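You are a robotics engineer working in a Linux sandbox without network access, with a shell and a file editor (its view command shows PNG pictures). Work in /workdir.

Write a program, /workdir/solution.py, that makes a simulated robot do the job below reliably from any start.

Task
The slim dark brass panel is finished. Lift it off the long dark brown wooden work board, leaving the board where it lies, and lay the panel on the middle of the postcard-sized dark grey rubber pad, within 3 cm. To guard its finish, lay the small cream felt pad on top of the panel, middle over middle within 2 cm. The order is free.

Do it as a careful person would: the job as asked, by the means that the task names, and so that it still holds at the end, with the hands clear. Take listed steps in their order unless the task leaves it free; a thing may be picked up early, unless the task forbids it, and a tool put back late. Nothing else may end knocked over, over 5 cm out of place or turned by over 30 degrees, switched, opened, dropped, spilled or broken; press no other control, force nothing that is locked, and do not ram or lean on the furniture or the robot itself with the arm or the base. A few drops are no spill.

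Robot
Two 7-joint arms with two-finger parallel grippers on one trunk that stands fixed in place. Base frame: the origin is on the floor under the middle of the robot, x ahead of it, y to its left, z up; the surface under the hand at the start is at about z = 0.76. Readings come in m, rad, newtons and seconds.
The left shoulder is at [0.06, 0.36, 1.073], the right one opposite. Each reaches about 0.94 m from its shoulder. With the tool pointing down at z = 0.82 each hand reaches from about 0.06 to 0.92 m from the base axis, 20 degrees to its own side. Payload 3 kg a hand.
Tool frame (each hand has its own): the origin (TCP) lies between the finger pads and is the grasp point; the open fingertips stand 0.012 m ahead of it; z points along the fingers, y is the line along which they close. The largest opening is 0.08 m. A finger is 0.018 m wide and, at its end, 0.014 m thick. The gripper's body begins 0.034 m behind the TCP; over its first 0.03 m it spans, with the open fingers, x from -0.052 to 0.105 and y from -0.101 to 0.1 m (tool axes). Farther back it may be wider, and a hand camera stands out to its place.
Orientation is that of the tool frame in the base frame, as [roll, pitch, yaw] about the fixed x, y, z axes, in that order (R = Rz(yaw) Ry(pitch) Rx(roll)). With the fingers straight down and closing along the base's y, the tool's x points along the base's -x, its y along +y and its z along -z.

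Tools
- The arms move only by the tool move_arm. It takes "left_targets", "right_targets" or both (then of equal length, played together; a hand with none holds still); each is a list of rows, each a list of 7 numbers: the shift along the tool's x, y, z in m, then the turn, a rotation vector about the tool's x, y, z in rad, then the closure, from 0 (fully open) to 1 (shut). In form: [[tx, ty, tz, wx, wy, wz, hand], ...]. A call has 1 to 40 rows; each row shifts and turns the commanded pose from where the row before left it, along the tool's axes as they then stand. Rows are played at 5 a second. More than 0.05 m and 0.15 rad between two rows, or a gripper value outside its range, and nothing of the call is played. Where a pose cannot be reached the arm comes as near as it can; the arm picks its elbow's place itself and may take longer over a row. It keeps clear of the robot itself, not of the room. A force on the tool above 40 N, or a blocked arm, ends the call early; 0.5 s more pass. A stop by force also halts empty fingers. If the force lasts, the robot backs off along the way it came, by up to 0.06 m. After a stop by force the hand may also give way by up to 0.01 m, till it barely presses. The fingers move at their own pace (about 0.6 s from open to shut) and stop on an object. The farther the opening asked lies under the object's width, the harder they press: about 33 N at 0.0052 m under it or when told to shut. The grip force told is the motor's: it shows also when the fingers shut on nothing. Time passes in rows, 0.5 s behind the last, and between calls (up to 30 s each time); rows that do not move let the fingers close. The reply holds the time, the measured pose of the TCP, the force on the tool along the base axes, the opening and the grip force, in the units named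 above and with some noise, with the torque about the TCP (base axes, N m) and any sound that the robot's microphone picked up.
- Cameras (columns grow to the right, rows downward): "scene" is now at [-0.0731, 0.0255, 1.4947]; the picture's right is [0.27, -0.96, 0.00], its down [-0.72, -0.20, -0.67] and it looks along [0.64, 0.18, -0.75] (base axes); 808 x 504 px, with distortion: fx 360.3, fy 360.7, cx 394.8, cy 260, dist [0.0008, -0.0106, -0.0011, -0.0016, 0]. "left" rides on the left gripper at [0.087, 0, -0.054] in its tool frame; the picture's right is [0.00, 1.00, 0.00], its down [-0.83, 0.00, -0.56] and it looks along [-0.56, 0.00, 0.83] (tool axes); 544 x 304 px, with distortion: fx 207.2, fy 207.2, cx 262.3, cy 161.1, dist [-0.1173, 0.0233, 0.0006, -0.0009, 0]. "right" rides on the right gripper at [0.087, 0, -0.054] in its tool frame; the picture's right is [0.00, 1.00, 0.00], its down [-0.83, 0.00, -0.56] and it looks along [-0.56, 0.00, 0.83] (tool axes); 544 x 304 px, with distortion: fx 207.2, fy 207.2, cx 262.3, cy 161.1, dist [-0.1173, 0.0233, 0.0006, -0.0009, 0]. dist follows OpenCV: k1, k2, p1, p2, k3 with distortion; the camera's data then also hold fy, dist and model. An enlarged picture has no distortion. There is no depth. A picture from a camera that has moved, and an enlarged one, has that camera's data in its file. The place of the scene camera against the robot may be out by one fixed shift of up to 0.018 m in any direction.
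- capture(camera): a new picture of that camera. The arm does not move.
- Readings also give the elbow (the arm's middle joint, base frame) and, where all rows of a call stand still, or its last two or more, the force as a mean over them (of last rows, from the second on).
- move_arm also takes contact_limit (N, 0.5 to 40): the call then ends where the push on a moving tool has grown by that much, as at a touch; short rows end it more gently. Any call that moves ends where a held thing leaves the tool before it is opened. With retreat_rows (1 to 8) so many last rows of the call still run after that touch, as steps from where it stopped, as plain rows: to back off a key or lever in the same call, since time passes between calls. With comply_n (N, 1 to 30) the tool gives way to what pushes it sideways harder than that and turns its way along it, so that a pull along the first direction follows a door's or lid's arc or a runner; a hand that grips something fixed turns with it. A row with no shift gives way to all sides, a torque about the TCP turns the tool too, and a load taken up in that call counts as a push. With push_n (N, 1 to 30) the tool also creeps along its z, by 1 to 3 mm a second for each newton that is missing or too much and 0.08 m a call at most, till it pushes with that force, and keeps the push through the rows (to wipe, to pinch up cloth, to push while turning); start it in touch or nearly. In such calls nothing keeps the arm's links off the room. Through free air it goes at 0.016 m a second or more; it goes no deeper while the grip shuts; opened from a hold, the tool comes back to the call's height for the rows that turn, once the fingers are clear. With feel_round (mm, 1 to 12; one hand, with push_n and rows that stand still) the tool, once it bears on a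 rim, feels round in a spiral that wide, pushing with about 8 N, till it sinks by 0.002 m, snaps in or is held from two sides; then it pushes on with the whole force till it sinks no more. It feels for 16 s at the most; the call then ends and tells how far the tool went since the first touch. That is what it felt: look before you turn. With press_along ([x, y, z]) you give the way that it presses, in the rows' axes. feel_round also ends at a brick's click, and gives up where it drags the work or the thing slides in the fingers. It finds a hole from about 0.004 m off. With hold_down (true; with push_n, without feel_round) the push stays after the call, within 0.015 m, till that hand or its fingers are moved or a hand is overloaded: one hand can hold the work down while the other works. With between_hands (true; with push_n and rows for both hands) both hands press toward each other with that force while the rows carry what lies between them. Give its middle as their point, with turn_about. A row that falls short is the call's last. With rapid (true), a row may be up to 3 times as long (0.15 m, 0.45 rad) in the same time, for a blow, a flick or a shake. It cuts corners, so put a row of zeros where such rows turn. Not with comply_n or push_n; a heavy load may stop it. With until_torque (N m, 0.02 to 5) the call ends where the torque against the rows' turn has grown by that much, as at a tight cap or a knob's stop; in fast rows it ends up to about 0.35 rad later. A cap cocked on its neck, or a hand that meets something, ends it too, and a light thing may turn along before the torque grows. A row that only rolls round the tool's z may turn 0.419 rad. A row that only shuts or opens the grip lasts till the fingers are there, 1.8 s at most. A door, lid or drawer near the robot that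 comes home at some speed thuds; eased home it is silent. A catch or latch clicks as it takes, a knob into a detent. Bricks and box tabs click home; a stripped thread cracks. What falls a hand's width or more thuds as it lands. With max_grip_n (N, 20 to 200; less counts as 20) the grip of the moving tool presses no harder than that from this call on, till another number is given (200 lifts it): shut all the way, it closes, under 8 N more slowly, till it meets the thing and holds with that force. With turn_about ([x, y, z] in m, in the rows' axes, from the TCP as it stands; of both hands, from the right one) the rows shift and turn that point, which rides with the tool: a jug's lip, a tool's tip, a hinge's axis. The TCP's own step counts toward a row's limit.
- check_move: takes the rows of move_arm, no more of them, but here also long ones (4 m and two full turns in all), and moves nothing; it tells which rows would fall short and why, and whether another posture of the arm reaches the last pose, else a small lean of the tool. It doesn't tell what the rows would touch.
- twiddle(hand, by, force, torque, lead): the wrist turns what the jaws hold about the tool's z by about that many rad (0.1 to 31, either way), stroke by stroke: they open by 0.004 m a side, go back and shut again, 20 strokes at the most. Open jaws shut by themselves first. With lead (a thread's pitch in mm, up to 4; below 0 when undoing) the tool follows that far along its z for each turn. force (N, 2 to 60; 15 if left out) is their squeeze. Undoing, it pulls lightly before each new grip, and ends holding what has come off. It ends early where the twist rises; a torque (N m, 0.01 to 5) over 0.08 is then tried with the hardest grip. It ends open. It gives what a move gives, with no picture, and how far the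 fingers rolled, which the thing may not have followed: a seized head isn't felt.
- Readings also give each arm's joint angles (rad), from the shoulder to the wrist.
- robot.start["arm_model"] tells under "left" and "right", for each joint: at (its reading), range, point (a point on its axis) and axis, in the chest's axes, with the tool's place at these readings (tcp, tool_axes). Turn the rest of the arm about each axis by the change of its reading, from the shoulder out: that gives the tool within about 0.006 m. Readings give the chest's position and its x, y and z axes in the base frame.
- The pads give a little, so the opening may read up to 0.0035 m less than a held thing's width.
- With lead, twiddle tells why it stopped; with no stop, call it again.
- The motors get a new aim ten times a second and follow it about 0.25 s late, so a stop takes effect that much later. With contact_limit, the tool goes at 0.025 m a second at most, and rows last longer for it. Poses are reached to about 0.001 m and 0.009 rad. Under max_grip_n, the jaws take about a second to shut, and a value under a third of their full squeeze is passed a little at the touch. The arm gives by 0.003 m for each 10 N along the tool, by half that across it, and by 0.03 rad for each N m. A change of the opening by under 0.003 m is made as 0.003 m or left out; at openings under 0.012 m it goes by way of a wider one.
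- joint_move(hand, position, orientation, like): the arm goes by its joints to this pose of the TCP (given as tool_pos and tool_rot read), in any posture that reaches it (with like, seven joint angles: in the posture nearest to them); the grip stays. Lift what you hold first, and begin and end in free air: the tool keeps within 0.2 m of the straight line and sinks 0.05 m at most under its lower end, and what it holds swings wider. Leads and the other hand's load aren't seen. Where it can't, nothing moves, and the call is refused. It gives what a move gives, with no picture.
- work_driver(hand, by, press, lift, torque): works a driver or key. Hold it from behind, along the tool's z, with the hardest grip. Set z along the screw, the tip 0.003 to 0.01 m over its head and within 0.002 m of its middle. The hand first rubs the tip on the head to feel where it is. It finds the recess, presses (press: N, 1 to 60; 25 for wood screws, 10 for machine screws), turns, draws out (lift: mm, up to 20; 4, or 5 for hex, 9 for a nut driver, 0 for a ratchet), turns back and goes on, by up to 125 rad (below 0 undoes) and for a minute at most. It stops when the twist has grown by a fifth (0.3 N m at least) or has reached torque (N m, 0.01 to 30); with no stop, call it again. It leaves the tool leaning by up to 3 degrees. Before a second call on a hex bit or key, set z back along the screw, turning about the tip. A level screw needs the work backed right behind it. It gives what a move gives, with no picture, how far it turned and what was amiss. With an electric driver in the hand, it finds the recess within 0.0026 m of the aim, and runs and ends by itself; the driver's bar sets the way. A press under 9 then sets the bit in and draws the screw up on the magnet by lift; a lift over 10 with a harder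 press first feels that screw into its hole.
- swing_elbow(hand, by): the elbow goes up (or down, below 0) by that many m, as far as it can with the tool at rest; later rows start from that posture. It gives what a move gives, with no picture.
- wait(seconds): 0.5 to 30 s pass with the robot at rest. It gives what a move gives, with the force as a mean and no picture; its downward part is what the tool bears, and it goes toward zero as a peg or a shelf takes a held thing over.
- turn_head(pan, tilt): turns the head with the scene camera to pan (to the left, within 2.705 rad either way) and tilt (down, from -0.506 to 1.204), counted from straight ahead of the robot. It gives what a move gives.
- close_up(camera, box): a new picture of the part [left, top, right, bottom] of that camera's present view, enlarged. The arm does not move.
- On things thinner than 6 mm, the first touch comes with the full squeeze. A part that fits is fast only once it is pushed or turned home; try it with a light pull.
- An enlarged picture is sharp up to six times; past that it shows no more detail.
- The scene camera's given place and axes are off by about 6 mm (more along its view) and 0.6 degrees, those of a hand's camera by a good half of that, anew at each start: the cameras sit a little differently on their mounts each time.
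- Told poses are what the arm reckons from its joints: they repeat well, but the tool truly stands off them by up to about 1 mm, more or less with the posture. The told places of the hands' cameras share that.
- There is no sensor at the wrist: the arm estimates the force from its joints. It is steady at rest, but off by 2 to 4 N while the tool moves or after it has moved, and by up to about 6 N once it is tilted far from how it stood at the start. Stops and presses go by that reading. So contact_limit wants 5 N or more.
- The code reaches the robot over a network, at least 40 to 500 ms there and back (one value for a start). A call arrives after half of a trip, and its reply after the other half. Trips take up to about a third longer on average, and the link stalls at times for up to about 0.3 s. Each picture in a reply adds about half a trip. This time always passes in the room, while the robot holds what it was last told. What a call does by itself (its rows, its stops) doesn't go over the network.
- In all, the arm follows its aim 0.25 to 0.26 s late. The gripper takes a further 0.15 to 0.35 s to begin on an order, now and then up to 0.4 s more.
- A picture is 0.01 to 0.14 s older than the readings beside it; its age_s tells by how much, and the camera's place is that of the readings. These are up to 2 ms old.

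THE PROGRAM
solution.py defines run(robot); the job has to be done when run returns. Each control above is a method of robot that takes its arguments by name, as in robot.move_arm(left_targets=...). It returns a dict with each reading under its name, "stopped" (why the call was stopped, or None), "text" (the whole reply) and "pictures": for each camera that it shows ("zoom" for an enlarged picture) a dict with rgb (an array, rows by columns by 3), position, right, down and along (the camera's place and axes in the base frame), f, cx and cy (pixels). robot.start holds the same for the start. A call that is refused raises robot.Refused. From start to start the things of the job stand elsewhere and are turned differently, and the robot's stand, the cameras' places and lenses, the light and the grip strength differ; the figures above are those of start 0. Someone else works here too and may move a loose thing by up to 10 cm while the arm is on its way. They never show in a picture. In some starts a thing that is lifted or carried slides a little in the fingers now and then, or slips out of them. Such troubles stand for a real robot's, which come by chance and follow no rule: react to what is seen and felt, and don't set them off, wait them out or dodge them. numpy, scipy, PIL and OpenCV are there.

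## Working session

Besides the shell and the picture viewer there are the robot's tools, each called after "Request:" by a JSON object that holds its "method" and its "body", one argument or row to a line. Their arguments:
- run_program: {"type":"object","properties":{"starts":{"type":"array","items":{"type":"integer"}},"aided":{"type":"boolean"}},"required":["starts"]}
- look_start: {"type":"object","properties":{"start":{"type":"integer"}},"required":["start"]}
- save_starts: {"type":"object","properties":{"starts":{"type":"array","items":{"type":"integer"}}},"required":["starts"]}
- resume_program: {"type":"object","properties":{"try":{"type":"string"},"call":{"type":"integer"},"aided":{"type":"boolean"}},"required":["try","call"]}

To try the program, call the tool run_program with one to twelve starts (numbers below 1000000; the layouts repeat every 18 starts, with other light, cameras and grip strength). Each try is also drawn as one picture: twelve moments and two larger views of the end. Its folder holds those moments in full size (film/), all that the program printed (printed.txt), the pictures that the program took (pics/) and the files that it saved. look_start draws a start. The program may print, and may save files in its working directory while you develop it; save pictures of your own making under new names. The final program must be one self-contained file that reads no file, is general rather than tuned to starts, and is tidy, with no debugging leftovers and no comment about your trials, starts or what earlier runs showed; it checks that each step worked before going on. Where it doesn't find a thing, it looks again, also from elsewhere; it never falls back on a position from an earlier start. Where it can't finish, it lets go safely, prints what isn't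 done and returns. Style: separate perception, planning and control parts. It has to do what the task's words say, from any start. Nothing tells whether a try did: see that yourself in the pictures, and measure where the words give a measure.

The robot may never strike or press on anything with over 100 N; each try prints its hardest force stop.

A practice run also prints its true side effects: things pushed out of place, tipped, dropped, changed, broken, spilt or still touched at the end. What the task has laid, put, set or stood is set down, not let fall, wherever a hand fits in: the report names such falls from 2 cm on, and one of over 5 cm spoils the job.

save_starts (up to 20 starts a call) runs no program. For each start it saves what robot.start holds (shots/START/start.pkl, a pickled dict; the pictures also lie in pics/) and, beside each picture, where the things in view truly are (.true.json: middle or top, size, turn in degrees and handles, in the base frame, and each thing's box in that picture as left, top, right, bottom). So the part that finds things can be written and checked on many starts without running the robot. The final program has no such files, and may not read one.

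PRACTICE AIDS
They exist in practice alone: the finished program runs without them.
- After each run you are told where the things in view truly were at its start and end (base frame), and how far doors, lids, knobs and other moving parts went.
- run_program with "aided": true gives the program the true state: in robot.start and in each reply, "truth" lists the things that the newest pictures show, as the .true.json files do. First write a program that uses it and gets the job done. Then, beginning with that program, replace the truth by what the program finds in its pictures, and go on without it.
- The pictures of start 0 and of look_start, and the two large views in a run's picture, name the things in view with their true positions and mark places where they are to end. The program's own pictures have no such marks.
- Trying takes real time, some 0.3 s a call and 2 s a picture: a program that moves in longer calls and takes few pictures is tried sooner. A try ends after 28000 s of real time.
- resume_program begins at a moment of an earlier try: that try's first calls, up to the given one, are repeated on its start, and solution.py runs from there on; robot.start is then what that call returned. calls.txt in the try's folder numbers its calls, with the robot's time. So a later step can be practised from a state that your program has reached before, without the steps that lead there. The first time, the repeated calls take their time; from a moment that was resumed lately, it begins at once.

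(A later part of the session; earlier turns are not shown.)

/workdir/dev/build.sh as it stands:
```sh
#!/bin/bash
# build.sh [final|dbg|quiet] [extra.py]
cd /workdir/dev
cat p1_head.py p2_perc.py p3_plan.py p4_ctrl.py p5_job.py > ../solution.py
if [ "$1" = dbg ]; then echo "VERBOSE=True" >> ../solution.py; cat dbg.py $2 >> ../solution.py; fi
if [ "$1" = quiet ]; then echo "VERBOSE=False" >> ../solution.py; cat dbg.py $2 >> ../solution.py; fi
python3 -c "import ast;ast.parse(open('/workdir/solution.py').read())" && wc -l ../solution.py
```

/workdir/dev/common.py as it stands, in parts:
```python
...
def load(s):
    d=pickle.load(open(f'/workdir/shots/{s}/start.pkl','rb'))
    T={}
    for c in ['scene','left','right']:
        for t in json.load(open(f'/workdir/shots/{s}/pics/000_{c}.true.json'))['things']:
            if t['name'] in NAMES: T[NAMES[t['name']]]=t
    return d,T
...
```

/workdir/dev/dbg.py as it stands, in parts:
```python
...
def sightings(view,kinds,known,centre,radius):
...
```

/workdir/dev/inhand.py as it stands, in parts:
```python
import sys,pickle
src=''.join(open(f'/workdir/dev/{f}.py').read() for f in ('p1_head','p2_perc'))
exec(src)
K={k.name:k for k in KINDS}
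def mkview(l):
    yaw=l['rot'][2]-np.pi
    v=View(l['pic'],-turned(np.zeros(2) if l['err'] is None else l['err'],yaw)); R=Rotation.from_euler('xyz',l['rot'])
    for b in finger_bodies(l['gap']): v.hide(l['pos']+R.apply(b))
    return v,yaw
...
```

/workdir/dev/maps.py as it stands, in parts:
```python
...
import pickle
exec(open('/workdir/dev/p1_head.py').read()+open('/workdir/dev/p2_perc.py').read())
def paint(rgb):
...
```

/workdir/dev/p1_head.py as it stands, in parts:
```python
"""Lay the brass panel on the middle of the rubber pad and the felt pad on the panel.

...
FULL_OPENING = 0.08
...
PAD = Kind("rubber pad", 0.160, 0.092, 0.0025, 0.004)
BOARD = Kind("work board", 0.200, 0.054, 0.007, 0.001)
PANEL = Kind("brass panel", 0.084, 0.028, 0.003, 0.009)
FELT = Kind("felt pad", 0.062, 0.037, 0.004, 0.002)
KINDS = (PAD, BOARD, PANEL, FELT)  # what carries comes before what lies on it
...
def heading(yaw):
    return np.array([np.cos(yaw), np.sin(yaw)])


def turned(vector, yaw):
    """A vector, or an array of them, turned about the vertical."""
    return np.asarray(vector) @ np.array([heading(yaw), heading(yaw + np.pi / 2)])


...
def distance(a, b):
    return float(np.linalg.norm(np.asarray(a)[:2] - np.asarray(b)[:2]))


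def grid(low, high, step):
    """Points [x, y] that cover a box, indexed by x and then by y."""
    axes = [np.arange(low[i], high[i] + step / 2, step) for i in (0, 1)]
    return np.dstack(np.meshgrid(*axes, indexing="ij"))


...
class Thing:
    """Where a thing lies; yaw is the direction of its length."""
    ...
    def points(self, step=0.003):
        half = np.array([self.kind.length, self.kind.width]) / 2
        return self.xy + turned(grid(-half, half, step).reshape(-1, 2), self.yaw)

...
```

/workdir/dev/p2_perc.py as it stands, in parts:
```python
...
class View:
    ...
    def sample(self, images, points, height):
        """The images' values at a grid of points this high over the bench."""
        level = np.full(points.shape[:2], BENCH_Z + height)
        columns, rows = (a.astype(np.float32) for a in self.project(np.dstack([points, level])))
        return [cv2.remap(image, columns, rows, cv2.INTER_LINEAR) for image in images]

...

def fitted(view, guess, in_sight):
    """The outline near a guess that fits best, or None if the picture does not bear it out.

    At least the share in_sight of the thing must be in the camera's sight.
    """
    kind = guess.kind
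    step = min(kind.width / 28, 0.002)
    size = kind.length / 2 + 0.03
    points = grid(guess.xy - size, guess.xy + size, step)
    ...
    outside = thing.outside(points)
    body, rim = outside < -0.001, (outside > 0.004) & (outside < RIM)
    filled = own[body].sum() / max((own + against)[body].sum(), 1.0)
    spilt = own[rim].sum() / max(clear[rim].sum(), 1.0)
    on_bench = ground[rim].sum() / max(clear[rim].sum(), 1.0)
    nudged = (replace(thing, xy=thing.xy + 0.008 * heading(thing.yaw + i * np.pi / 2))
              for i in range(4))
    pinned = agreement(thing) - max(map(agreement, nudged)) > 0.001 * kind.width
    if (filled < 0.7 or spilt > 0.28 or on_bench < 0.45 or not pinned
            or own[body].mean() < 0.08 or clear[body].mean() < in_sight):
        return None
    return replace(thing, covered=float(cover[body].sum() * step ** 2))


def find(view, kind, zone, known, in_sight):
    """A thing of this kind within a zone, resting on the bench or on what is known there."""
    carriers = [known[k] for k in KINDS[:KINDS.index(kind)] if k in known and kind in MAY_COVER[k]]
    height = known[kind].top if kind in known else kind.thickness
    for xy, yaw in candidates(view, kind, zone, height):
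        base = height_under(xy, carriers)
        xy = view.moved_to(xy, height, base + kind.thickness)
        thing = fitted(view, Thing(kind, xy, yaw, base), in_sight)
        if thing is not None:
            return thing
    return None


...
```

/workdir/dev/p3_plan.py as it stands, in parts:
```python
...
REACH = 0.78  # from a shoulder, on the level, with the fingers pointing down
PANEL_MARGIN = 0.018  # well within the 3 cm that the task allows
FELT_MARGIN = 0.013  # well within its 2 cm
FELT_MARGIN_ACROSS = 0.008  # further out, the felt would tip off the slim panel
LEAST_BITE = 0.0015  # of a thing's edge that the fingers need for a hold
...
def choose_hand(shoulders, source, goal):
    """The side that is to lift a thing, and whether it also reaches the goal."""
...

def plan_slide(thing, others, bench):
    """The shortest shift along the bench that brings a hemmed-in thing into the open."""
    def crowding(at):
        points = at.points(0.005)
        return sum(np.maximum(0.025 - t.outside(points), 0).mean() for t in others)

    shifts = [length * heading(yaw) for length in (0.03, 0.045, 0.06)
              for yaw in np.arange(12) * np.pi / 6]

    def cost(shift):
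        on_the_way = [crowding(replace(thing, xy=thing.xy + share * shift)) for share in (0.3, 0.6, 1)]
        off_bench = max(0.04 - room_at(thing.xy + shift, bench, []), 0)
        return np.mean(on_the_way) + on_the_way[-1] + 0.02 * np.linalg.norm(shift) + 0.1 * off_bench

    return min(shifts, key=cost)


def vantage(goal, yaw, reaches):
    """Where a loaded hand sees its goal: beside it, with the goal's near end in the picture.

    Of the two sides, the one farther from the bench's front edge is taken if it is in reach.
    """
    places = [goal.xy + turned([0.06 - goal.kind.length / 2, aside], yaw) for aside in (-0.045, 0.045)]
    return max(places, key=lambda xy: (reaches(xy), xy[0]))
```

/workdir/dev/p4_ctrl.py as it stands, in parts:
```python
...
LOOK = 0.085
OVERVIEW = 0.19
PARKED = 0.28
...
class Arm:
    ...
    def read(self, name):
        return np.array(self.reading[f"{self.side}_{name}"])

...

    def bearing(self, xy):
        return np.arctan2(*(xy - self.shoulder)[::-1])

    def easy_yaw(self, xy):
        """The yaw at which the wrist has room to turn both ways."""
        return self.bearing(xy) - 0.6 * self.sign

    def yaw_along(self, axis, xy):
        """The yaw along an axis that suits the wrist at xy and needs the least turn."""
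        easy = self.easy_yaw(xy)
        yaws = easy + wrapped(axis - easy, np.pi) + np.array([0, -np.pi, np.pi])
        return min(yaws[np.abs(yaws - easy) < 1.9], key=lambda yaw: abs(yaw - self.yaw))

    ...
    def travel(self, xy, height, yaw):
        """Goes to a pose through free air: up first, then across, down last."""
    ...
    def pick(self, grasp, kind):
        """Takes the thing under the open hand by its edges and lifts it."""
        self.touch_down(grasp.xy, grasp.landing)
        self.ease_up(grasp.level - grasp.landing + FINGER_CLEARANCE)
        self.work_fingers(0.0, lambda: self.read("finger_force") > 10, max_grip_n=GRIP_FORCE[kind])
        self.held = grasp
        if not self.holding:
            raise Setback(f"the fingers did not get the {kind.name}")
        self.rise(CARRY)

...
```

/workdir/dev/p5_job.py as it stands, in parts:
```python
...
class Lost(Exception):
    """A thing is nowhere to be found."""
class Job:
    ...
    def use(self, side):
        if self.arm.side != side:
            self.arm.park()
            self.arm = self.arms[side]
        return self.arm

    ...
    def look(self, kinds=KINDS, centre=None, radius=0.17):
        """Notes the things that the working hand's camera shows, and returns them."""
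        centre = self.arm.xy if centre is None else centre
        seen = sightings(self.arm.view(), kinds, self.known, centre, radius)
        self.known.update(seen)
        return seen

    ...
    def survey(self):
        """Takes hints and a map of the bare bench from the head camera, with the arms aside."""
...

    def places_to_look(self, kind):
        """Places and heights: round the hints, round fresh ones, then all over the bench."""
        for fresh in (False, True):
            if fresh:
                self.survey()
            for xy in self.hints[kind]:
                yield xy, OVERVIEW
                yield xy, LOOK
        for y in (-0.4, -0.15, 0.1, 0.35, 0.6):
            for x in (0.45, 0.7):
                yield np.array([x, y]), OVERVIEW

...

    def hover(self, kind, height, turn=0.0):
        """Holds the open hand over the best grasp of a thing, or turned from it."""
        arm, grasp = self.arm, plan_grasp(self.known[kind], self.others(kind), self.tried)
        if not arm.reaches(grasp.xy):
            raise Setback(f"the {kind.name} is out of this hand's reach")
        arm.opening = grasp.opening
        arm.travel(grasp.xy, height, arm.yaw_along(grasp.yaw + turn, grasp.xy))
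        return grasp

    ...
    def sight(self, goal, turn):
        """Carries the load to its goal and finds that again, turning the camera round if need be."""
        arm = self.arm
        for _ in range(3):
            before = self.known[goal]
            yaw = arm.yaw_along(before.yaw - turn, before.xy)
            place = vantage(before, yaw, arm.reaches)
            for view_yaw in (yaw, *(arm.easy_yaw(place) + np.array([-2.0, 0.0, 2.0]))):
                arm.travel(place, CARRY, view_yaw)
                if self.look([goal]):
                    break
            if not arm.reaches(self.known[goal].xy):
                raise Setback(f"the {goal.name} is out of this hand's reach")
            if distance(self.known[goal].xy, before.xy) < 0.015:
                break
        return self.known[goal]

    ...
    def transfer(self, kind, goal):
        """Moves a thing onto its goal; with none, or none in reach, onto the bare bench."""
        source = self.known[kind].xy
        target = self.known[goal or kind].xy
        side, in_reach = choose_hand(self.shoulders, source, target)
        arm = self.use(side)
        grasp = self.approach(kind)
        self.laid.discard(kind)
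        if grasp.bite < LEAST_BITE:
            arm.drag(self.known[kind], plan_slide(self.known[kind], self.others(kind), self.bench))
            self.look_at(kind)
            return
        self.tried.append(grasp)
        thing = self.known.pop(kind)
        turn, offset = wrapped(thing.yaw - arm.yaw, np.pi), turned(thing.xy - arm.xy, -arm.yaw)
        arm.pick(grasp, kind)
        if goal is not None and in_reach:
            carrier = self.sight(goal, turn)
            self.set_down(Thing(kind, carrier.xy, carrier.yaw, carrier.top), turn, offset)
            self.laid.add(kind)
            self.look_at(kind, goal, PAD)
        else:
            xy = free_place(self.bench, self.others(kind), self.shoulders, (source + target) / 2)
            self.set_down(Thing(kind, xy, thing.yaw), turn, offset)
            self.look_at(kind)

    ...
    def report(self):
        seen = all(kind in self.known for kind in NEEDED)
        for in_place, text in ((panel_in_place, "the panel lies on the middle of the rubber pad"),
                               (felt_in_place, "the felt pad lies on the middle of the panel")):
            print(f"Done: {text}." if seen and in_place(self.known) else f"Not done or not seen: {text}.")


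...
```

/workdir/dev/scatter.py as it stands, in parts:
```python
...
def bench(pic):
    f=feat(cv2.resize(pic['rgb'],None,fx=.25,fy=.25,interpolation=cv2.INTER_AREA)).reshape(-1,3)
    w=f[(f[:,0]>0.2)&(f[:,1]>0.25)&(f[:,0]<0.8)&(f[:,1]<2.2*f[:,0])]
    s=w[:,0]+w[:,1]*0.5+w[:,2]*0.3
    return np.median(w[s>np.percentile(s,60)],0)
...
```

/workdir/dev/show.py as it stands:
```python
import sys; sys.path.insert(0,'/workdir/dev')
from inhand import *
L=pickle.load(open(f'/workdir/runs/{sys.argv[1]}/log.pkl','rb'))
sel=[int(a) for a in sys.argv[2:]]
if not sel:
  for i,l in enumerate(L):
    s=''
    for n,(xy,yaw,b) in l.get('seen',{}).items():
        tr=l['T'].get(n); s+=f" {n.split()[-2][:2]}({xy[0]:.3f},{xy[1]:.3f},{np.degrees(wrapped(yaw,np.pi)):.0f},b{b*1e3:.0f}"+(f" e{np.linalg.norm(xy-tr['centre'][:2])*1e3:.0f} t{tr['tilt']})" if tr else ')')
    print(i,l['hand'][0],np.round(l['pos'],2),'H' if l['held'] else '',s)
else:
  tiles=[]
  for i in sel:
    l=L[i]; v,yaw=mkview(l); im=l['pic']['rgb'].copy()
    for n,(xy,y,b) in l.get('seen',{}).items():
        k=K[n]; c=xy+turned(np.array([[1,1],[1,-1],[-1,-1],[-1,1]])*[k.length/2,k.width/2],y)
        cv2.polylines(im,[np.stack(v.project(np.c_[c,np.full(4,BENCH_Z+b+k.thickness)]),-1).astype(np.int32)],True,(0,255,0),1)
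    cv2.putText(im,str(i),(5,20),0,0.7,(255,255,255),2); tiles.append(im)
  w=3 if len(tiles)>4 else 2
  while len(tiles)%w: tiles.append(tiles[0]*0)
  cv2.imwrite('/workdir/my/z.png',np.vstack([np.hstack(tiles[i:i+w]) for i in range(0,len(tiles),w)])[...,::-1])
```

View /workdir/my/z1.png

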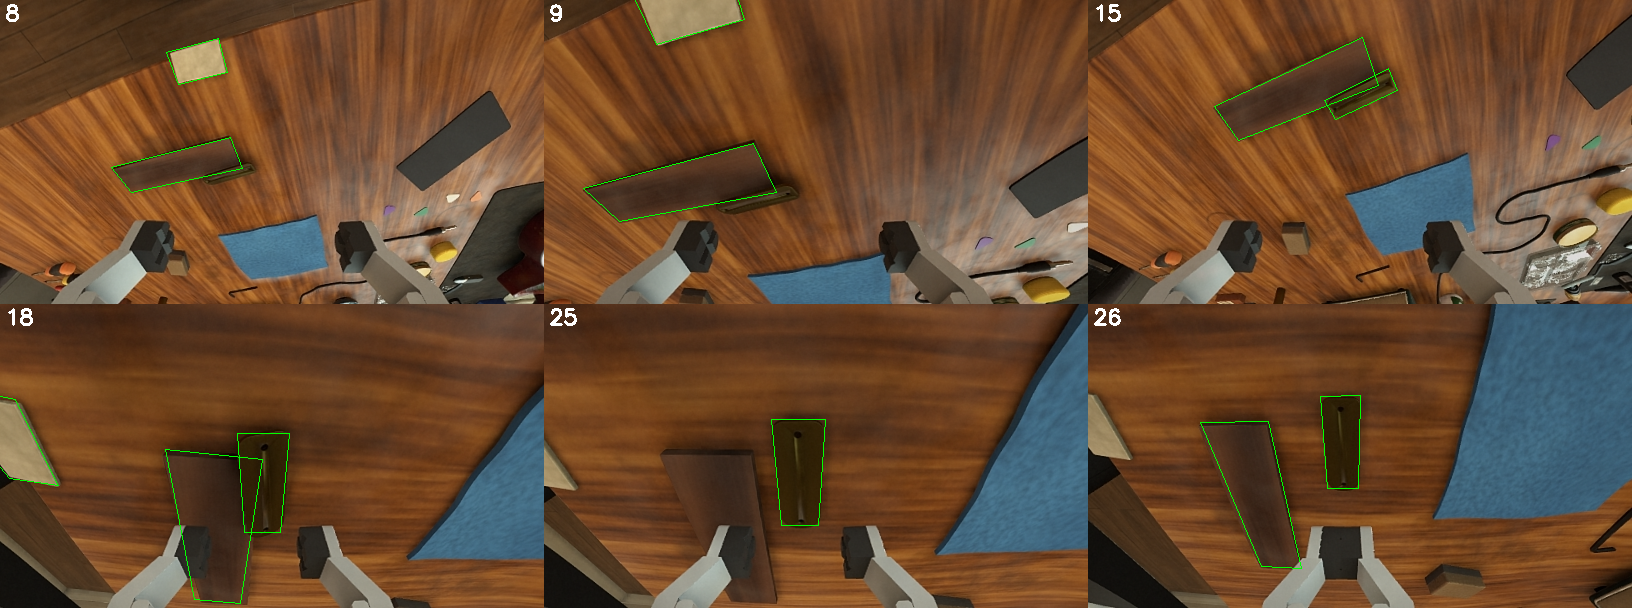

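View /workdir/my/z.png

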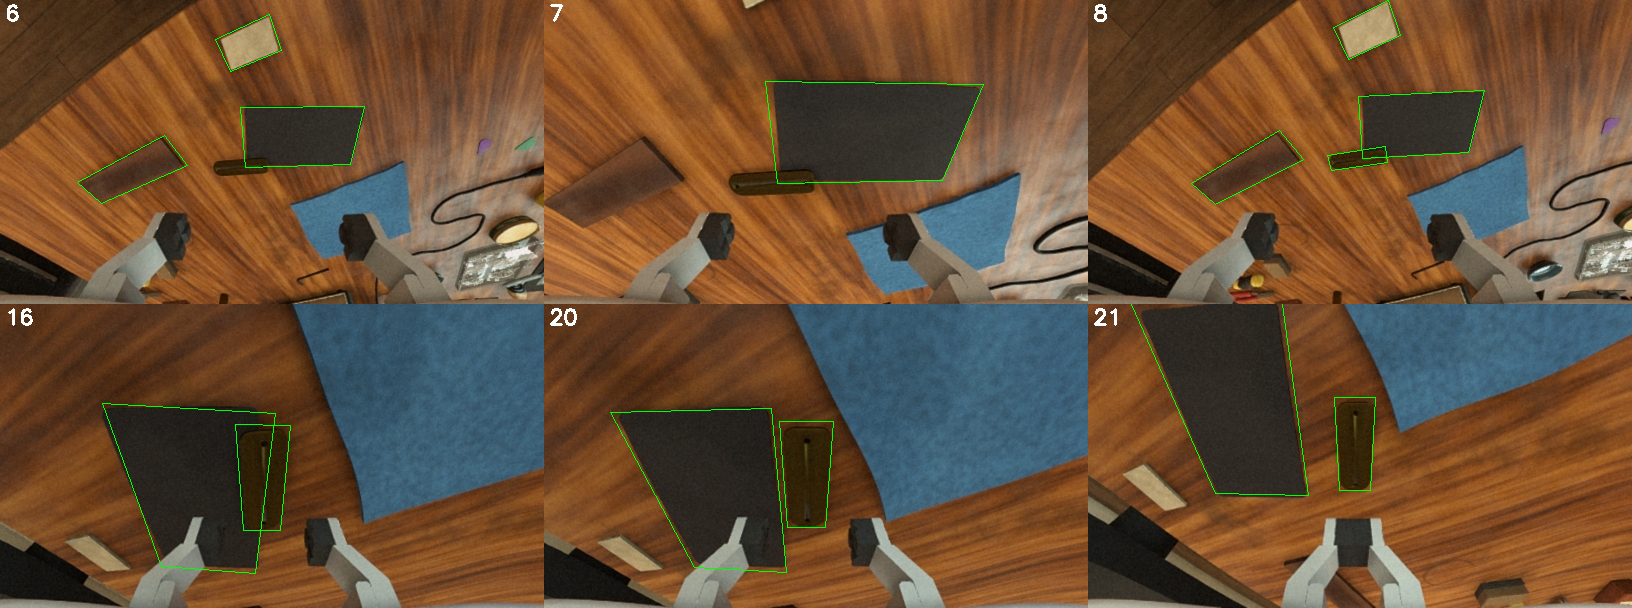

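```bash
cd /workdir; python3 - <<'E'
p=open('dev/p3_plan.py').read()
p=p[:p.index('def vantage')]+'''def vantage(goal, yaw):
    """Where a loaded hand sees the near end of its goal, clear of the load."""
    return goal.xy + (0.068 - goal.kind.length / 2) * heading(yaw)
'''
p=p.replace("FELT_MARGIN = 0.013","FELT_MARGIN = 0.011")
p=p.replace('''def plan_slide(''','''def hemmed_in(grasp, failed):
    """Whether the fingers cannot get at a thing, by the plan or by trial."""
    return grasp.bite < LEAST_BITE or sum(distance(grasp.xy, other.xy) < 0.02 for other in failed) > 2


def plan_slide(''')
open('dev/p3_plan.py','w').write(p)

p=open('dev/p5_job.py').read()
old=p[p.index("    def places_to_look"):p.index("    def hover")]
p=p.replace(old,'''    def viewpoints(self, kind):
        """Places with a height and a turn of the hand: round the hints, fresh hints, the whole bench."""
        for fresh in (False, True):
            if fresh:
                self.survey()
            for xy in self.hints[kind]:
                yield from ((xy, OVERVIEW, 0.0), (xy, SEARCH, 1.9), (xy, SEARCH, -1.9))
        for height, turn in ((OVERVIEW, 0.0), (SEARCH, 1.2)):
            for xy in grid([0.45, -0.4], [0.7, 0.6], 0.25).swapaxes(0, 1).reshape(-1, 2):
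                yield xy, height, turn

    def locate(self, kind):
        for xy, height, turn in self.viewpoints(kind):
            nearest, _ = choose_hand(self.shoulders, xy, xy)
            arm = self.arm if distance(xy, self.arm.shoulder) < REACH - 0.05 else self.use(nearest)
            yaw = arm.easy_yaw(xy) + turn * arm.sign
            arm.opening = FULL_OPENING
            with suppress(Setback):
                arm.travel(xy - height / 3 * heading(yaw), height, yaw)
                if kind in self.look(centre=xy, radius=0.2):
                    return
        raise Lost(f"the {kind.name} is nowhere to be seen")

''')
p=p.replace("vantage(before, yaw, arm.reaches)","vantage(before, yaw)")
p=p.replace('''        if grasp.bite < LEAST_BITE:
''','''        if hemmed_in(grasp, self.tried):
            self.tried = []
''')
open('dev/p5_job.py','w').write(p)

p=open('dev/p4_ctrl.py').read()
p=p.replace("OVERVIEW = 0.19","SEARCH = 0.12\nOVERVIEW = 0.19").replace('"finger_force") > 10','"finger_force") > 6')
old=p[p.index("    def bearing"):p.index("    def yaw_along")]
p=p.replace(old,'''    def easy_yaw(self, xy):
        """The yaw at which the wrist has room to turn both ways."""
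        return np.arctan2(*(xy - self.shoulder)[::-1]) - 0.6 * self.sign

''')
open('dev/p4_ctrl.py','w').write(p)
E
cat > dev/scan.py <<'E'
import sys,glob; sys.path.insert(0,'/workdir/dev')
from inhand import *
for fn in sys.argv[1:]:
    L=pickle.load(open(fn,'rb')); l=L[-1]; out=''
    if l['T'] and 'seen' in l and 'felt pad' in l['seen'] and 'brass panel' in l['seen']:
        s=l['seen']; T=l['T']; y=s['brass panel'][1]
        out=f"meas {(turned(s['felt pad'][0]-s['brass panel'][0],-y)*1e3).round(0)} true {(turned(np.subtract(T['felt pad']['centre'],T['brass panel']['centre'])[:2],-y)*1e3).round(0)}"
    for i in range(1,len(L)):
        for n,t in L[i]['T'].items():
            if n in L[i-1]['T']:
                d=distance(t['centre'],L[i-1]['T'][n]['centre'])
                if d>0.012 and (n in('rubber pad','work board') or (L[i-1]['pos'][2]>0.83 and not L[i]['held'])): out+=f" JUMP {n}@{i} {d*1e3:.0f}"
    print(fn.split('/')[-2],out)
E
python3 dev/scan.py runs/00[89]*/log.pkl; dev/build.sh quiet
```

```text
008_start0 meas [6. 1.] true [10.  4.]
008_start8 meas [-4. -1.] true [-3. -2.]
009_start0 meas [4. 4.] true [5. 6.]
009_start1 meas [ 8. -1.] true [ 9. -0.]
009_start10 meas [ 3. -1.] true [ 3. -1.]
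009_start2 meas [-1.  1.] true [-1.  1.]
009_start4 meas [-0.  1.] true [1. 1.]
009_start5 meas [-2. -1.] true [-4. -3.]
009_start6 meas [11.  3.] true [10.  2.]
009_start7 meas [ 3. -1.] true [ 3. -1.]
966 ../solution.py
```

Request:
{"method": "run_program", "body": {
  "starts": [12,14,15,16,17,21],
  "aided": true
}}

```text
start 12: the program ran to its end; ended at 80 s after 48 calls; force stops 0; side effects: none; picture: runs/011_start12/film.png
truly, at the start (base frame, m): brass control plate middle [0.48, -0.246, 0.768], turned -90.0 degrees; parts pad middle [0.423, 0.128, 0.761], turned 38.0 degrees; felt pad middle [0.545, -0.025, 0.762], turned -90.0 degrees; rosewood blank middle [0.48, -0.246, 0.763], turned -90.0 degrees; buffing cloth middle [0.753, 0.078, 0.763], its own corners [[0.646, 0.174, 0.763], [0.654, -0.022, 0.763], [0.853, -0.015, 0.763], [0.845, 0.182, 0.763]], 100% lying open; guitar pick middle [0.681, 0.308, 0.761], turned 60.0 degrees; sanding block middle [0.72, -0.376, 0.773], turned -20.0 degrees; guitar lead middle [0.946, 0.186, 0.812]; guitar pick middle [0.709, 0.378, 0.761], turned 10.0 degrees; cross screwdriver middle [0.7, -0.56, 0.775], turned -82.0 degrees; guitar pick middle [0.683, 0.434, 0.761], turned -40.0 degrees; guitar jack plug middle [0.78, 0.428, 0.767], turned 177.0 degrees; flat screwdriver middle [0.755, -0.56, 0.775], turned -86.0 degrees; hex key middle [0.93, -0.06, 0.762], turned -80.0 degrees
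truly, at the end (base frame, m): brass control plate middle [0.426, 0.131, 0.764], turned -142.0 degrees; parts pad middle [0.423, 0.128, 0.761], turned 38.0 degrees; felt pad middle [0.432, 0.132, 0.767], turned -138.0 degrees; guitar pick middle [0.681, 0.308, 0.761], turned 60.0 degrees; buffing cloth middle [0.753, 0.078, 0.763], its own corners [[0.646, 0.174, 0.763], [0.654, -0.022, 0.763], [0.853, -0.015, 0.763], [0.845, 0.182, 0.763]], 100% lying open; guitar pick middle [0.709, 0.378, 0.761], turned 10.0 degrees; rosewood blank middle [0.48, -0.246, 0.763], turned -90.0 degrees; guitar pick middle [0.683, 0.434, 0.761], turned -40.0 degrees
Done: the panel lies on the middle of the rubber pad.
Done: the felt pad lies on the middle of the panel.
RESULT panel-pad [3. 3. 3.] felt-panel [6. 1. 3.]
t 80.2 looks 12 rises [0.3, 0.0]

start 14: the program ran to its end; ended at 116 s after 51 calls; force stops 0; side effects: none; picture: runs/011_start14/film.png
truly, at the start (base frame, m): brass control plate middle [0.478, -0.15, 0.768], turned -90.0 degrees; parts pad middle [0.535, 0.059, 0.761], turned -174.0 degrees; felt pad middle [0.644, 0.007, 0.762], turned -90.0 degrees; rosewood blank middle [0.478, -0.15, 0.763], turned -90.0 degrees; sanding block middle [0.718, -0.28, 0.773], turned -20.0 degrees; buffing cloth middle [0.803, 0.128, 0.763], its own corners [[0.696, 0.224, 0.763], [0.704, 0.027, 0.763], [0.903, 0.035, 0.763], [0.895, 0.232, 0.763]], 100% lying open; guitar pick middle [0.731, 0.358, 0.761], turned 60.0 degrees; cross screwdriver middle [0.75, -0.51, 0.775], turned -82.0 degrees; guitar pick middle [0.759, 0.428, 0.761], turned 10.0 degrees
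truly, at the end (base frame, m): brass control plate middle [0.536, 0.06, 0.764], turned -174.0 degrees; parts pad middle [0.535, 0.06, 0.761], turned -174.0 degrees; felt pad middle [0.537, 0.058, 0.767], turned -170.0 degrees; rosewood blank middle [0.479, -0.15, 0.763], turned -90.0 degrees; buffing cloth middle [0.803, 0.128, 0.763], its own corners [[0.696, 0.224, 0.763], [0.704, 0.027, 0.763], [0.903, 0.035, 0.763], [0.895, 0.232, 0.763]], 100% lying open; guitar pick middle [0.731, 0.358, 0.761], turned 60.0 degrees; sanding block middle [0.718, -0.28, 0.773], turned -20.0 degrees
Done: the panel lies on the middle of the rubber pad.
Done: the felt pad lies on the middle of the panel.
RESULT panel-pad [1. 0. 3.] felt-panel [ 1. -2.  3.]
t 116.1 looks 13 rises [0.1, 0.0]

start 15: the program ran to its end; ended at 99 s after 47 calls; force stops 0; side effects: none; picture: runs/011_start15/film.png
truly, at the start (base frame, m): brass control plate middle [0.583, -0.1, 0.768], turned -90.0 degrees; parts pad middle [0.509, 0.173, 0.761], turned 13.0 degrees; felt pad middle [0.653, 0.027, 0.762], turned -90.0 degrees; rosewood blank middle [0.583, -0.1, 0.763], turned -90.0 degrees; guitar pick middle [0.731, 0.408, 0.761], turned 60.0 degrees; buffing cloth middle [0.803, 0.178, 0.763], its own corners [[0.696, 0.275, 0.763], [0.704, 0.078, 0.763], [0.903, 0.085, 0.763], [0.895, 0.282, 0.763]], 100% lying open; cross screwdriver middle [0.75, -0.46, 0.775], turned -82.0 degrees; sanding block middle [0.823, -0.23, 0.773], turned -20.0 degrees; guitar pick middle [0.759, 0.478, 0.761], turned 10.0 degrees; guitar pick middle [0.733, 0.534, 0.761], turned -40.0 degrees; flat screwdriver middle [0.805, -0.46, 0.775], turned -86.0 degrees
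truly, at the end (base frame, m): brass control plate middle [0.515, 0.175, 0.764], turned 14.0 degrees; parts pad middle [0.509, 0.173, 0.761], turned 13.0 degrees; felt pad middle [0.518, 0.177, 0.767], turned 17.0 degrees; rosewood blank middle [0.584, -0.1, 0.763], turned -90.0 degrees; buffing cloth middle [0.803, 0.178, 0.763], its own corners [[0.696, 0.275, 0.763], [0.704, 0.078, 0.763], [0.903, 0.085, 0.763], [0.895, 0.282, 0.763]], 100% lying open; guitar pick middle [0.731, 0.408, 0.761], turned 60.0 degrees; guitar pick middle [0.759, 0.478, 0.761], turned 10.0 degrees
Done: the panel lies on the middle of the rubber pad.
Done: the felt pad lies on the middle of the panel.
RESULT panel-pad [6. 2. 3.] felt-panel [3. 2. 3.]
t 98.5 looks 12 rises [0.2, 0.0]

start 16: the program ran to its end; ended at 172 s after 96 calls; force stops 0; side effects: none; picture: runs/011_start16/film.png
truly, at the start (base frame, m): brass control plate middle [0.53, -0.09, 0.768], turned -90.0 degrees; parts pad middle [0.467, 0.161, 0.761], turned 59.0 degrees; felt pad middle [0.636, -0.072, 0.762], turned -90.0 degrees; rosewood blank middle [0.53, -0.09, 0.763], turned -90.0 degrees; buffing cloth middle [0.803, 0.128, 0.763], its own corners [[0.696, 0.224, 0.763], [0.704, 0.027, 0.763], [0.903, 0.035, 0.763], [0.895, 0.232, 0.763]], 100% lying open; guitar pick middle [0.731, 0.358, 0.761], turned 60.0 degrees; sanding block middle [0.77, -0.22, 0.773], turned -20.0 degrees; guitar pick middle [0.759, 0.428, 0.761], turned 10.0 degrees; guitar pick middle [0.733, 0.484, 0.761], turned -40.0 degrees
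truly, at the end (base frame, m): brass control plate middle [0.467, 0.161, 0.764], turned -122.0 degrees; parts pad middle [0.466, 0.161, 0.761], turned 58.0 degrees; felt pad middle [0.469, 0.162, 0.767], turned -118.0 degrees; rosewood blank middle [0.529, -0.09, 0.763], turned -90.0 degrees; guitar pick middle [0.731, 0.358, 0.761], turned 60.0 degrees; buffing cloth middle [0.803, 0.128, 0.763], its own corners [[0.696, 0.224, 0.763], [0.704, 0.027, 0.763], [0.903, 0.035, 0.763], [0.895, 0.232, 0.763]], 100% lying open; guitar pick middle [0.759, 0.428, 0.761], turned 10.0 degrees
   STOP 36.9 stopped in row 7 (left hand): the held thing left the tool; the commanded pose is now the measured one
Looking again: the thing has slipped out of the fingers.
Looking again: the fingers did not get the brass panel.
   STOP 130.8 stopped in row 13 (right hand): the held thing left the tool; the commanded pose is now the measured one
Looking again: the thing has slipped out of the fingers.
Done: the panel lies on the middle of the rubber pad.
Done: the felt pad lies on the middle of the panel.
RESULT panel-pad [1. 0. 3.] felt-panel [2. 1. 3.]
t 172.2 looks 26 rises [0.2, 0.1, 0.0, 0.1, 0.0]

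start 17: the program ran to its end; ended at 80 s after 47 calls; force stops 0; side effects: none; picture: runs/011_start17/film.png
truly, at the start (base frame, m): brass control plate middle [0.538, -0.15, 0.768], turned -90.0 degrees; parts pad middle [0.518, 0.215, 0.761], turned 51.0 degrees; felt pad middle [0.614, -0.08, 0.762], turned -90.0 degrees; sanding block middle [0.778, -0.28, 0.773], turned -20.0 degrees; rosewood blank middle [0.538, -0.15, 0.763], turned -90.0 degrees; buffing cloth middle [0.753, 0.128, 0.763], its own corners [[0.646, 0.224, 0.763], [0.654, 0.028, 0.763], [0.853, 0.035, 0.763], [0.845, 0.232, 0.763]], 100% lying open; cross screwdriver middle [0.7, -0.51, 0.775], turned -82.0 degrees; guitar pick middle [0.681, 0.358, 0.761], turned 60.0 degrees; flat screwdriver middle [0.755, -0.51, 0.775], turned -86.0 degrees; brass slide middle [0.93, -0.28, 0.79], turned -90.0 degrees; guitar pick middle [0.709, 0.428, 0.761], turned 10.0 degrees; pliers middle [0.838, -0.53, 0.768], turned 85.0 degrees; buffing compound bar middle [0.925, -0.46, 0.771], turned -96.0 degrees; guitar pick middle [0.683, 0.484, 0.761], turned -40.0 degrees; guitar lead middle [0.946, 0.236, 0.812]; hex key middle [0.93, -0.01, 0.762], turned -80.0 degrees
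truly, at the end (base frame, m): brass control plate middle [0.518, 0.213, 0.764], turned -131.0 degrees; parts pad middle [0.518, 0.215, 0.761], turned 51.0 degrees; felt pad middle [0.52, 0.212, 0.767], turned -126.0 degrees; guitar pick middle [0.681, 0.358, 0.761], turned 60.0 degrees; buffing cloth middle [0.753, 0.128, 0.763], its own corners [[0.646, 0.224, 0.763], [0.654, 0.028, 0.763], [0.853, 0.035, 0.763], [0.845, 0.232, 0.763]], 100% lying open; guitar pick middle [0.709, 0.428, 0.761], turned 10.0 degrees; guitar pick middle [0.683, 0.484, 0.761], turned -40.0 degrees; rosewood blank middle [0.537, -0.15, 0.763], turned -90.0 degrees; guitar jack plug middle [0.78, 0.478, 0.767], turned 177.0 degrees; guitar pick middle [0.698, 0.541, 0.761], turned -90.0 degrees
Done: the panel lies on the middle of the rubber pad.
Done: the felt pad lies on the middle of the panel.
RESULT panel-pad [ 0. -2.  3.] felt-panel [ 2. -1.  3.]
t 79.8 looks 12 rises [0.4, 0.0]

start 21: the program ran to its end; ended at 88 s after 47 calls; force stops 0; side effects: none; picture: runs/011_start21/film.png
truly, at the start (base frame, m): brass control plate middle [0.678, -0.1, 0.768], turned -90.0 degrees; parts pad middle [0.58, 0.375, 0.761], turned -77.0 degrees; felt pad middle [0.66, 0.056, 0.762], turned -90.0 degrees; rosewood blank middle [0.678, -0.1, 0.763], turned -90.0 degrees; guitar pick middle [0.781, 0.408, 0.761], turned 60.0 degrees; cross screwdriver middle [0.8, -0.46, 0.775], turned -82.0 degrees; sanding block middle [0.918, -0.23, 0.773], turned -20.0 degrees; guitar pick middle [0.81, 0.478, 0.761], turned 10.0 degrees; flat screwdriver middle [0.855, -0.46, 0.775], turned -86.0 degrees; buffing cloth middle [0.853, 0.178, 0.763], its own corners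 [[0.746, 0.274, 0.763], [0.754, 0.077, 0.763], [0.953, 0.085, 0.763], [0.945, 0.282, 0.763]], 100% lying open
truly, at the end (base frame, m): brass control plate middle [0.58, 0.373, 0.764], turned -78.0 degrees; parts pad middle [0.58, 0.375, 0.761], turned -77.0 degrees; felt pad middle [0.58, 0.371, 0.767], turned -74.0 degrees; guitar pick middle [0.781, 0.408, 0.761], turned 60.0 degrees; guitar pick middle [0.81, 0.478, 0.761], turned 10.0 degrees; guitar pick middle [0.783, 0.534, 0.761], turned -40.0 degrees; guitar pick middle [0.798, 0.591, 0.761], turned -90.0 degrees; guitar jack plug middle [0.88, 0.528, 0.767], turned 177.0 degrees; buffing cloth middle [0.853, 0.178, 0.763], its own corners [[0.746, 0.274, 0.763], [0.754, 0.077, 0.763], [0.953, 0.085, 0.763], [0.945, 0.282, 0.763]], 100% lying open
Done: the panel lies on the middle of the rubber pad.
Done: the felt pad lies on the middle of the panel.
RESULT panel-pad [ 0. -2.  3.] felt-panel [ 0. -2.  3.]
t 87.5 looks 12 rises [0.2, 0.2]
```

```bash
cd /workdir; for s in 14 16; do python3 dev/show.py 011_start$s | cut -c1-150; done; for s in 12 15 17 21; do python3 dev/show.py 011_start$s | grep " H "; done; python3 dev/scan.py runs/011*/log.pkl; awk '{d=$2-p; if(d>5.5)print $0,d; p=$2}' runs/011_start14/calls.txt
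```

```text
0 l [0.51 0.11 0.96]   fe(0.634,0.010,86,b0 e10 t0)
1 l [0.51 0.02 0.89]   ru(0.536,0.054,6,b0 e5 t0) fe(0.641,0.005,85,b0 e4 t0)
2 l [ 0.48 -0.1   0.96]   wo(0.473,-0.147,89,b0 e6 t0) br(0.473,-0.147,90,b7 e6 t0)
3 r [ 0.47 -0.15  0.86]   wo(0.478,-0.145,-90,b0 e5 t0) br(0.478,-0.147,-90,b7 e3 t0)
4 r [ 0.48 -0.15  0.86]   wo(0.478,-0.151,-90,b0 e1 t0) br(0.478,-0.149,90,b7 e1 t0)
5 r [ 0.48 -0.15  0.81]   wo(0.479,-0.154,-90,b0 e4 t0) br(0.478,-0.149,-90,b7 e1 t0)
6 r [0.52 0.05 0.8 ] H  ru(0.537,0.060,6,b0 e3 t0)
7 r [0.54 0.06 0.86]   ru(0.535,0.061,7,b0 e2 t0) br(0.536,0.061,6,b2 e1 t0)
8 l [0.64 0.01 0.86]   fe(0.640,0.005,86,b0 e4 t0)
9 l [0.64 0.   0.86]   ru(0.533,0.062,7,b0 e3 t0) br(0.536,0.060,6,b2 e0 t0) fe(0.639,0.010,86,b0 e6 t0)
10 l [0.64 0.   0.81]   ru(0.536,0.062,6,b0 e2 t0) br(0.542,0.058,6,b2 e6 t0) fe(0.643,0.009,86,b0 e2 t0)
11 l [0.52 0.05 0.8 ] H  br(0.536,0.060,6,b2 e0 t0)
12 l [0.54 0.06 0.86]   ru(0.533,0.060,8,b0 e2 t0) br(0.536,0.060,6,b2 e0 t0) fe(0.538,0.059,6,b6 e1 t0)
0 l [0.44 0.23 0.96]   ru(0.464,0.162,59,b0 e4 t0)
1 l [ 0.63 -0.    0.96]   wo(0.527,-0.087,90,b0 e4 t0) br(0.526,-0.088,89,b7 e4 t0) fe(0.633,-0.070,86,b0 e4 t0)
2 l [ 0.53 -0.09  0.86]   wo(0.528,-0.092,-90,b0 e3 t0) br(0.528,-0.092,-90,b7 e3 t0) fe(0.637,-0.071,85,b0 e1 t0)
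3 l [ 0.53 -0.09  0.86]   wo(0.528,-0.086,90,b0 e4 t0) br(0.528,-0.087,-90,b7 e4 t0) fe(0.636,-0.068,86,b0 e4 t0)
4 l [ 0.53 -0.09  0.81]   wo(0.531,-0.090,90,b0 e1 t0) br(0.531,-0.089,-90,b7 e1 t0) fe(0.639,-0.070,86,b0 e3 t0)
5 l [0.43 0.22 0.96]   ru(0.467,0.162,59,b0 e1 t0) wo(0.528,-0.089,-90,b0 e1 t0) br(0.496,0.014,70,b0 e5 t16)
6 l [ 0.62 -0.01  0.96]   wo(0.528,-0.088,90,b0 e2 t0) br(0.490,0.019,69,b0 e3 t16) fe(0.636,-0.071,86,b0 e1 t0)
7 l [0.5  0.04 0.86]   ru(0.463,0.161,59,b0 e4 t0) wo(0.527,-0.092,90,b0 e3 t0) br(0.493,0.016,69,b0 e2 t16)
8 l [0.49 0.02 0.86]   br(0.492,0.021,69,b0 e3 t16) fe(0.637,-0.068,86,b0 e4 t0)
9 l [0.5  0.03 0.81]   br(0.494,0.017,69,b0 e2 t16)
10 l [0.43 0.22 0.96]   ru(0.467,0.163,59,b0 e2 t0) wo(0.529,-0.088,-90,b0 e2 t0) br(0.487,0.021,71,b0 e1 t0)
11 l [ 0.62 -0.01  0.96]   wo(0.528,-0.087,90,b0 e3 t0) br(0.486,0.023,70,b0 e3 t0) fe(0.636,-0.070,86,b0 e2 t0)
12 l [0.49 0.04 0.86]   ru(0.463,0.161,58,b0 e4 t0) wo(0.526,-0.092,90,b0 e3 t0) br(0.484,0.020,71,b0 e2 t0)
13 l [0.49 0.03 0.86]   br(0.485,0.024,70,b0 e4 t0)
14 l [0.49 0.04 0.81]   br(0.487,0.021,71,b0 e1 t0)
15 l [0.47 0.17 0.8 ] H  ru(0.468,0.162,58,b0 e1 t0)
16 l [0.47 0.17 0.86]   ru(0.468,0.161,59,b0 e1 t0) br(0.469,0.162,59,b2 e1 t0)
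17 r [ 0.64 -0.07  0.86]   fe(0.633,-0.073,86,b0 e4 t0)
18 r [ 0.63 -0.07  0.86]   wo(0.535,-0.100,89,b0 e12 t0) fe(0.637,-0.076,86,b0 e4 t0)
19 r [ 0.64 -0.08  0.81]   wo(0.540,-0.103,85,b0 e17 t0) fe(0.636,-0.073,86,b0 e1 t0)
20 r [0.46 0.1  0.96]   ru(0.467,0.160,59,b0 e1 t0) br(0.469,0.161,58,b2 e1 t0) fe(0.487,0.188,58,b6 e7 t0)
21 l [0.49 0.19 0.86]   ru(0.464,0.160,59,b0 e3 t0) br(0.465,0.160,58,b2 e3 t0) fe(0.486,0.192,59,b6 e4 t0)
22 l [0.49 0.19 0.86]   ru(0.467,0.165,59,b0 e4 t0) br(0.468,0.165,59,b2 e4 t0) fe(0.489,0.197,59,b6 e3 t0)
23 l [0.49 0.2  0.81]   ru(0.468,0.160,59,b0 e1 t0) br(0.468,0.160,59,b2 e1 t0) fe(0.490,0.194,59,b6 e0 t0)
24 l [0.45 0.14 0.8 ] H  br(0.470,0.162,59,b2 e1 t0)
25 l [0.47 0.16 0.86]   ru(0.467,0.162,59,b0 e1 t0) br(0.468,0.162,58,b2 e2 t0) fe(0.469,0.163,58,b6 e1 t0)
5 r [0.41 0.12 0.8 ] H  ru(0.426,0.129,38,b0 e3 t0)
10 r [0.45 0.15 0.8 ] H  br(0.429,0.131,38,b2 e3 t0)
5 l [0.5  0.18 0.8 ] H  ru(0.512,0.175,14,b0 e4 t0)
10 l [0.54 0.18 0.8 ] H  br(0.517,0.176,13,b2 e2 t0)
5 l [0.52 0.23 0.8 ] H  ru(0.518,0.213,50,b0 e2 t0)
10 l [0.5  0.19 0.8 ] H  br(0.518,0.212,50,b2 e1 t0)
5 l [0.57 0.39 0.8 ] H  ru(0.579,0.372,-77,b0 e3 t0)
10 l [0.59 0.35 0.8 ] H  br(0.581,0.371,-77,b2 e2 t0)
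011_start12 meas [ 4. -2.] true [ 5. -3.]
011_start14 meas [ 1. -1.] true [ 1. -2.]
011_start15 meas [ 3. -1.] true [3. 1.]
011_start16 meas [ 2. -0.] true [ 2. -1.]
011_start17 meas [ 0. -2.] true [ 1. -2.]
011_start21 meas [-1.  1.] true [-2.  1.]
11 26.7 s move_arm 6.1
32 75.8 s move_arm 6.3
33 81.4 s move_arm 5.6
```

```bash
cd /workdir; cat > dev/evalnew.py <<'E'
# new-thing mode on all logged empty-hand pictures (aided logs): misses and false finds
import sys,glob; sys.path.insert(0,'/workdir/dev')
from inhand import *
from multiprocessing import Pool
def one(fn):
    out=[];n=0
    for i,l in enumerate(pickle.load(open(fn,'rb'))):
        if l['held'] or not l['T']: continue
        v,yaw=mkview(l); c=l['pos'][:2]+0.04*heading(yaw)
        seen=sightings(v,KINDS,{},c,0.2)
        for k in (PAD,PANEL,FELT):
            tr=l['T'].get(k.name)
            if k in seen and (tr is None or distance(seen[k].xy,tr['centre'])>0.02): out.append(f"{fn.split('/')[-2]}:{i} FALSE {k.name} {seen[k].xy.round(3)} z{l['pos'][2]:.2f}")
            if tr is None or distance(tr['centre'],c)>0.13: continue
            vis=v.sample([v.clear],Thing(k,np.array(tr['centre'][:2]),np.radians(tr['yaw'])).points()[None],0.005)[0].mean()
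            if vis>0.93:
                n+=1
                if k not in seen: out.append(f"{fn.split('/')[-2]}:{i} MISS {k.name} z{l['pos'][2]:.2f} tilt{tr['tilt']} d{distance(tr['centre'],c):.2f}")
    return out,n
if __name__=='__main__':
    with Pool(8) as p: R=p.map(one,sys.argv[1:])
    for o,n in R:
        for s in o: print(s)
    print(sum(n for o,n in R),'cases',sum(len(o) for o,n in R),'bad')
E
nproc; OMP_NUM_THREADS=1 python3 dev/evalnew.py runs/00[89]*/log.pkl runs/011*/log.pkl
```

```text
2
009_start2:8 MISS brass panel z0.96 tilt19 d0.09
009_start2:9 MISS brass panel z0.86 tilt19 d0.05
009_start5:6 MISS brass panel z0.96 tilt3 d0.07
009_start5:7 MISS brass panel z0.86 tilt3 d0.04
009_start5:12 MISS brass panel z0.96 tilt8 d0.10
440 cases 5 bad
```

```bash
cd /workdir; cat > dev/why.py <<'E'
import sys; sys.path.insert(0,'/workdir/dev')
import inhand; from inhand import *
s=open('/workdir/dev/p2_perc.py').read()
f=s[s.index('def fitted'):s.index('def find')].replace("    if (filled <","    print('  ',kind.name,thing.xy.round(3),round(np.degrees(thing.yaw)),f'filled {filled:.2f} spilt {spilt:.2f} bench {on_bench:.2f} pinned {pinned} own {own[body].mean():.2f} clear {clear[body].mean():.2f}')\n    if (filled <")
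exec(f,inhand.__dict__)
tiles=[]
for a in sys.argv[1:]:
    r,i=a.split(':'); l=pickle.load(open(f'/workdir/runs/{r}/log.pkl','rb'))[int(i)]
    v,yaw=mkview(l); print(a,l['centre'],l['radius'],list(l['known']))
    known={K[n]:Thing(K[n],*t) for n,t in l['known'].items()}
    print([k.name for k in sightings(v,[K[n] for n in l['kinds']],known,l['centre'],l['radius'])])
    c=v.colours; m=c[PAD][...,None]*[0,0,255]+c[BOARD][...,None]*[255,0,0]+c[PANEL][...,None]*[0,255,0]+c[FELT][...,None]*[255,255,255]
    tiles.append(np.hstack([l['pic']['rgb'],np.clip(m,0,255).astype('u1')]))
cv2.imwrite('/workdir/my/z.png',np.vstack(tiles)[...,::-1])
E
python3 dev/why.py 011_start14:0 009_start5:7 009_start5:12
```

```text
011_start14:0 [0.53638013 0.04878861] 0.2 []
   rubber pad [0.532 0.06 ] 7 filled 0.86 spilt 0.00 bench 0.99 pinned False own 0.86 clear 1.00
   rubber pad [0.341 0.166] 80 filled 0.81 spilt 0.33 bench 0.26 pinned True own 0.39 clear 0.49
   work board [ 0.47  -0.147] 86 filled 0.81 spilt 0.00 bench 0.97 pinned True own 0.30 clear 0.51
   brass panel [ 0.472 -0.156] 88 filled 0.97 spilt 0.00 bench 0.93 pinned True own 0.44 clear 0.45
   felt pad [0.634 0.01 ] 86 filled 0.89 spilt 0.00 bench 0.96 pinned True own 0.89 clear 1.00
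['felt pad']
009_start5:7 [0.6603 0.0721] 0.2 ['rubber pad', 'felt pad', 'work board']
   rubber pad [0.642 0.136] 65 filled 0.93 spilt 0.00 bench 0.87 pinned True own 0.89 clear 1.00
   brass panel [0.647 0.04 ] 70 filled 0.65 spilt 0.00 bench 0.96 pinned True own 0.65 clear 1.00
['rubber pad']
009_start5:12 [0.64751585 0.14006356] 0.2 []
   rubber pad [0.645 0.141] 63 filled 0.90 spilt 0.00 bench 0.91 pinned True own 0.84 clear 1.00
   brass panel [0.695 0.144] 64 filled 0.65 spilt 0.00 bench 0.99 pinned True own 0.65 clear 1.00
   felt pad [0.508 0.13 ] 86 filled 0.88 spilt 0.00 bench 0.95 pinned True own 0.88 clear 1.00
['rubber pad', 'felt pad']
```

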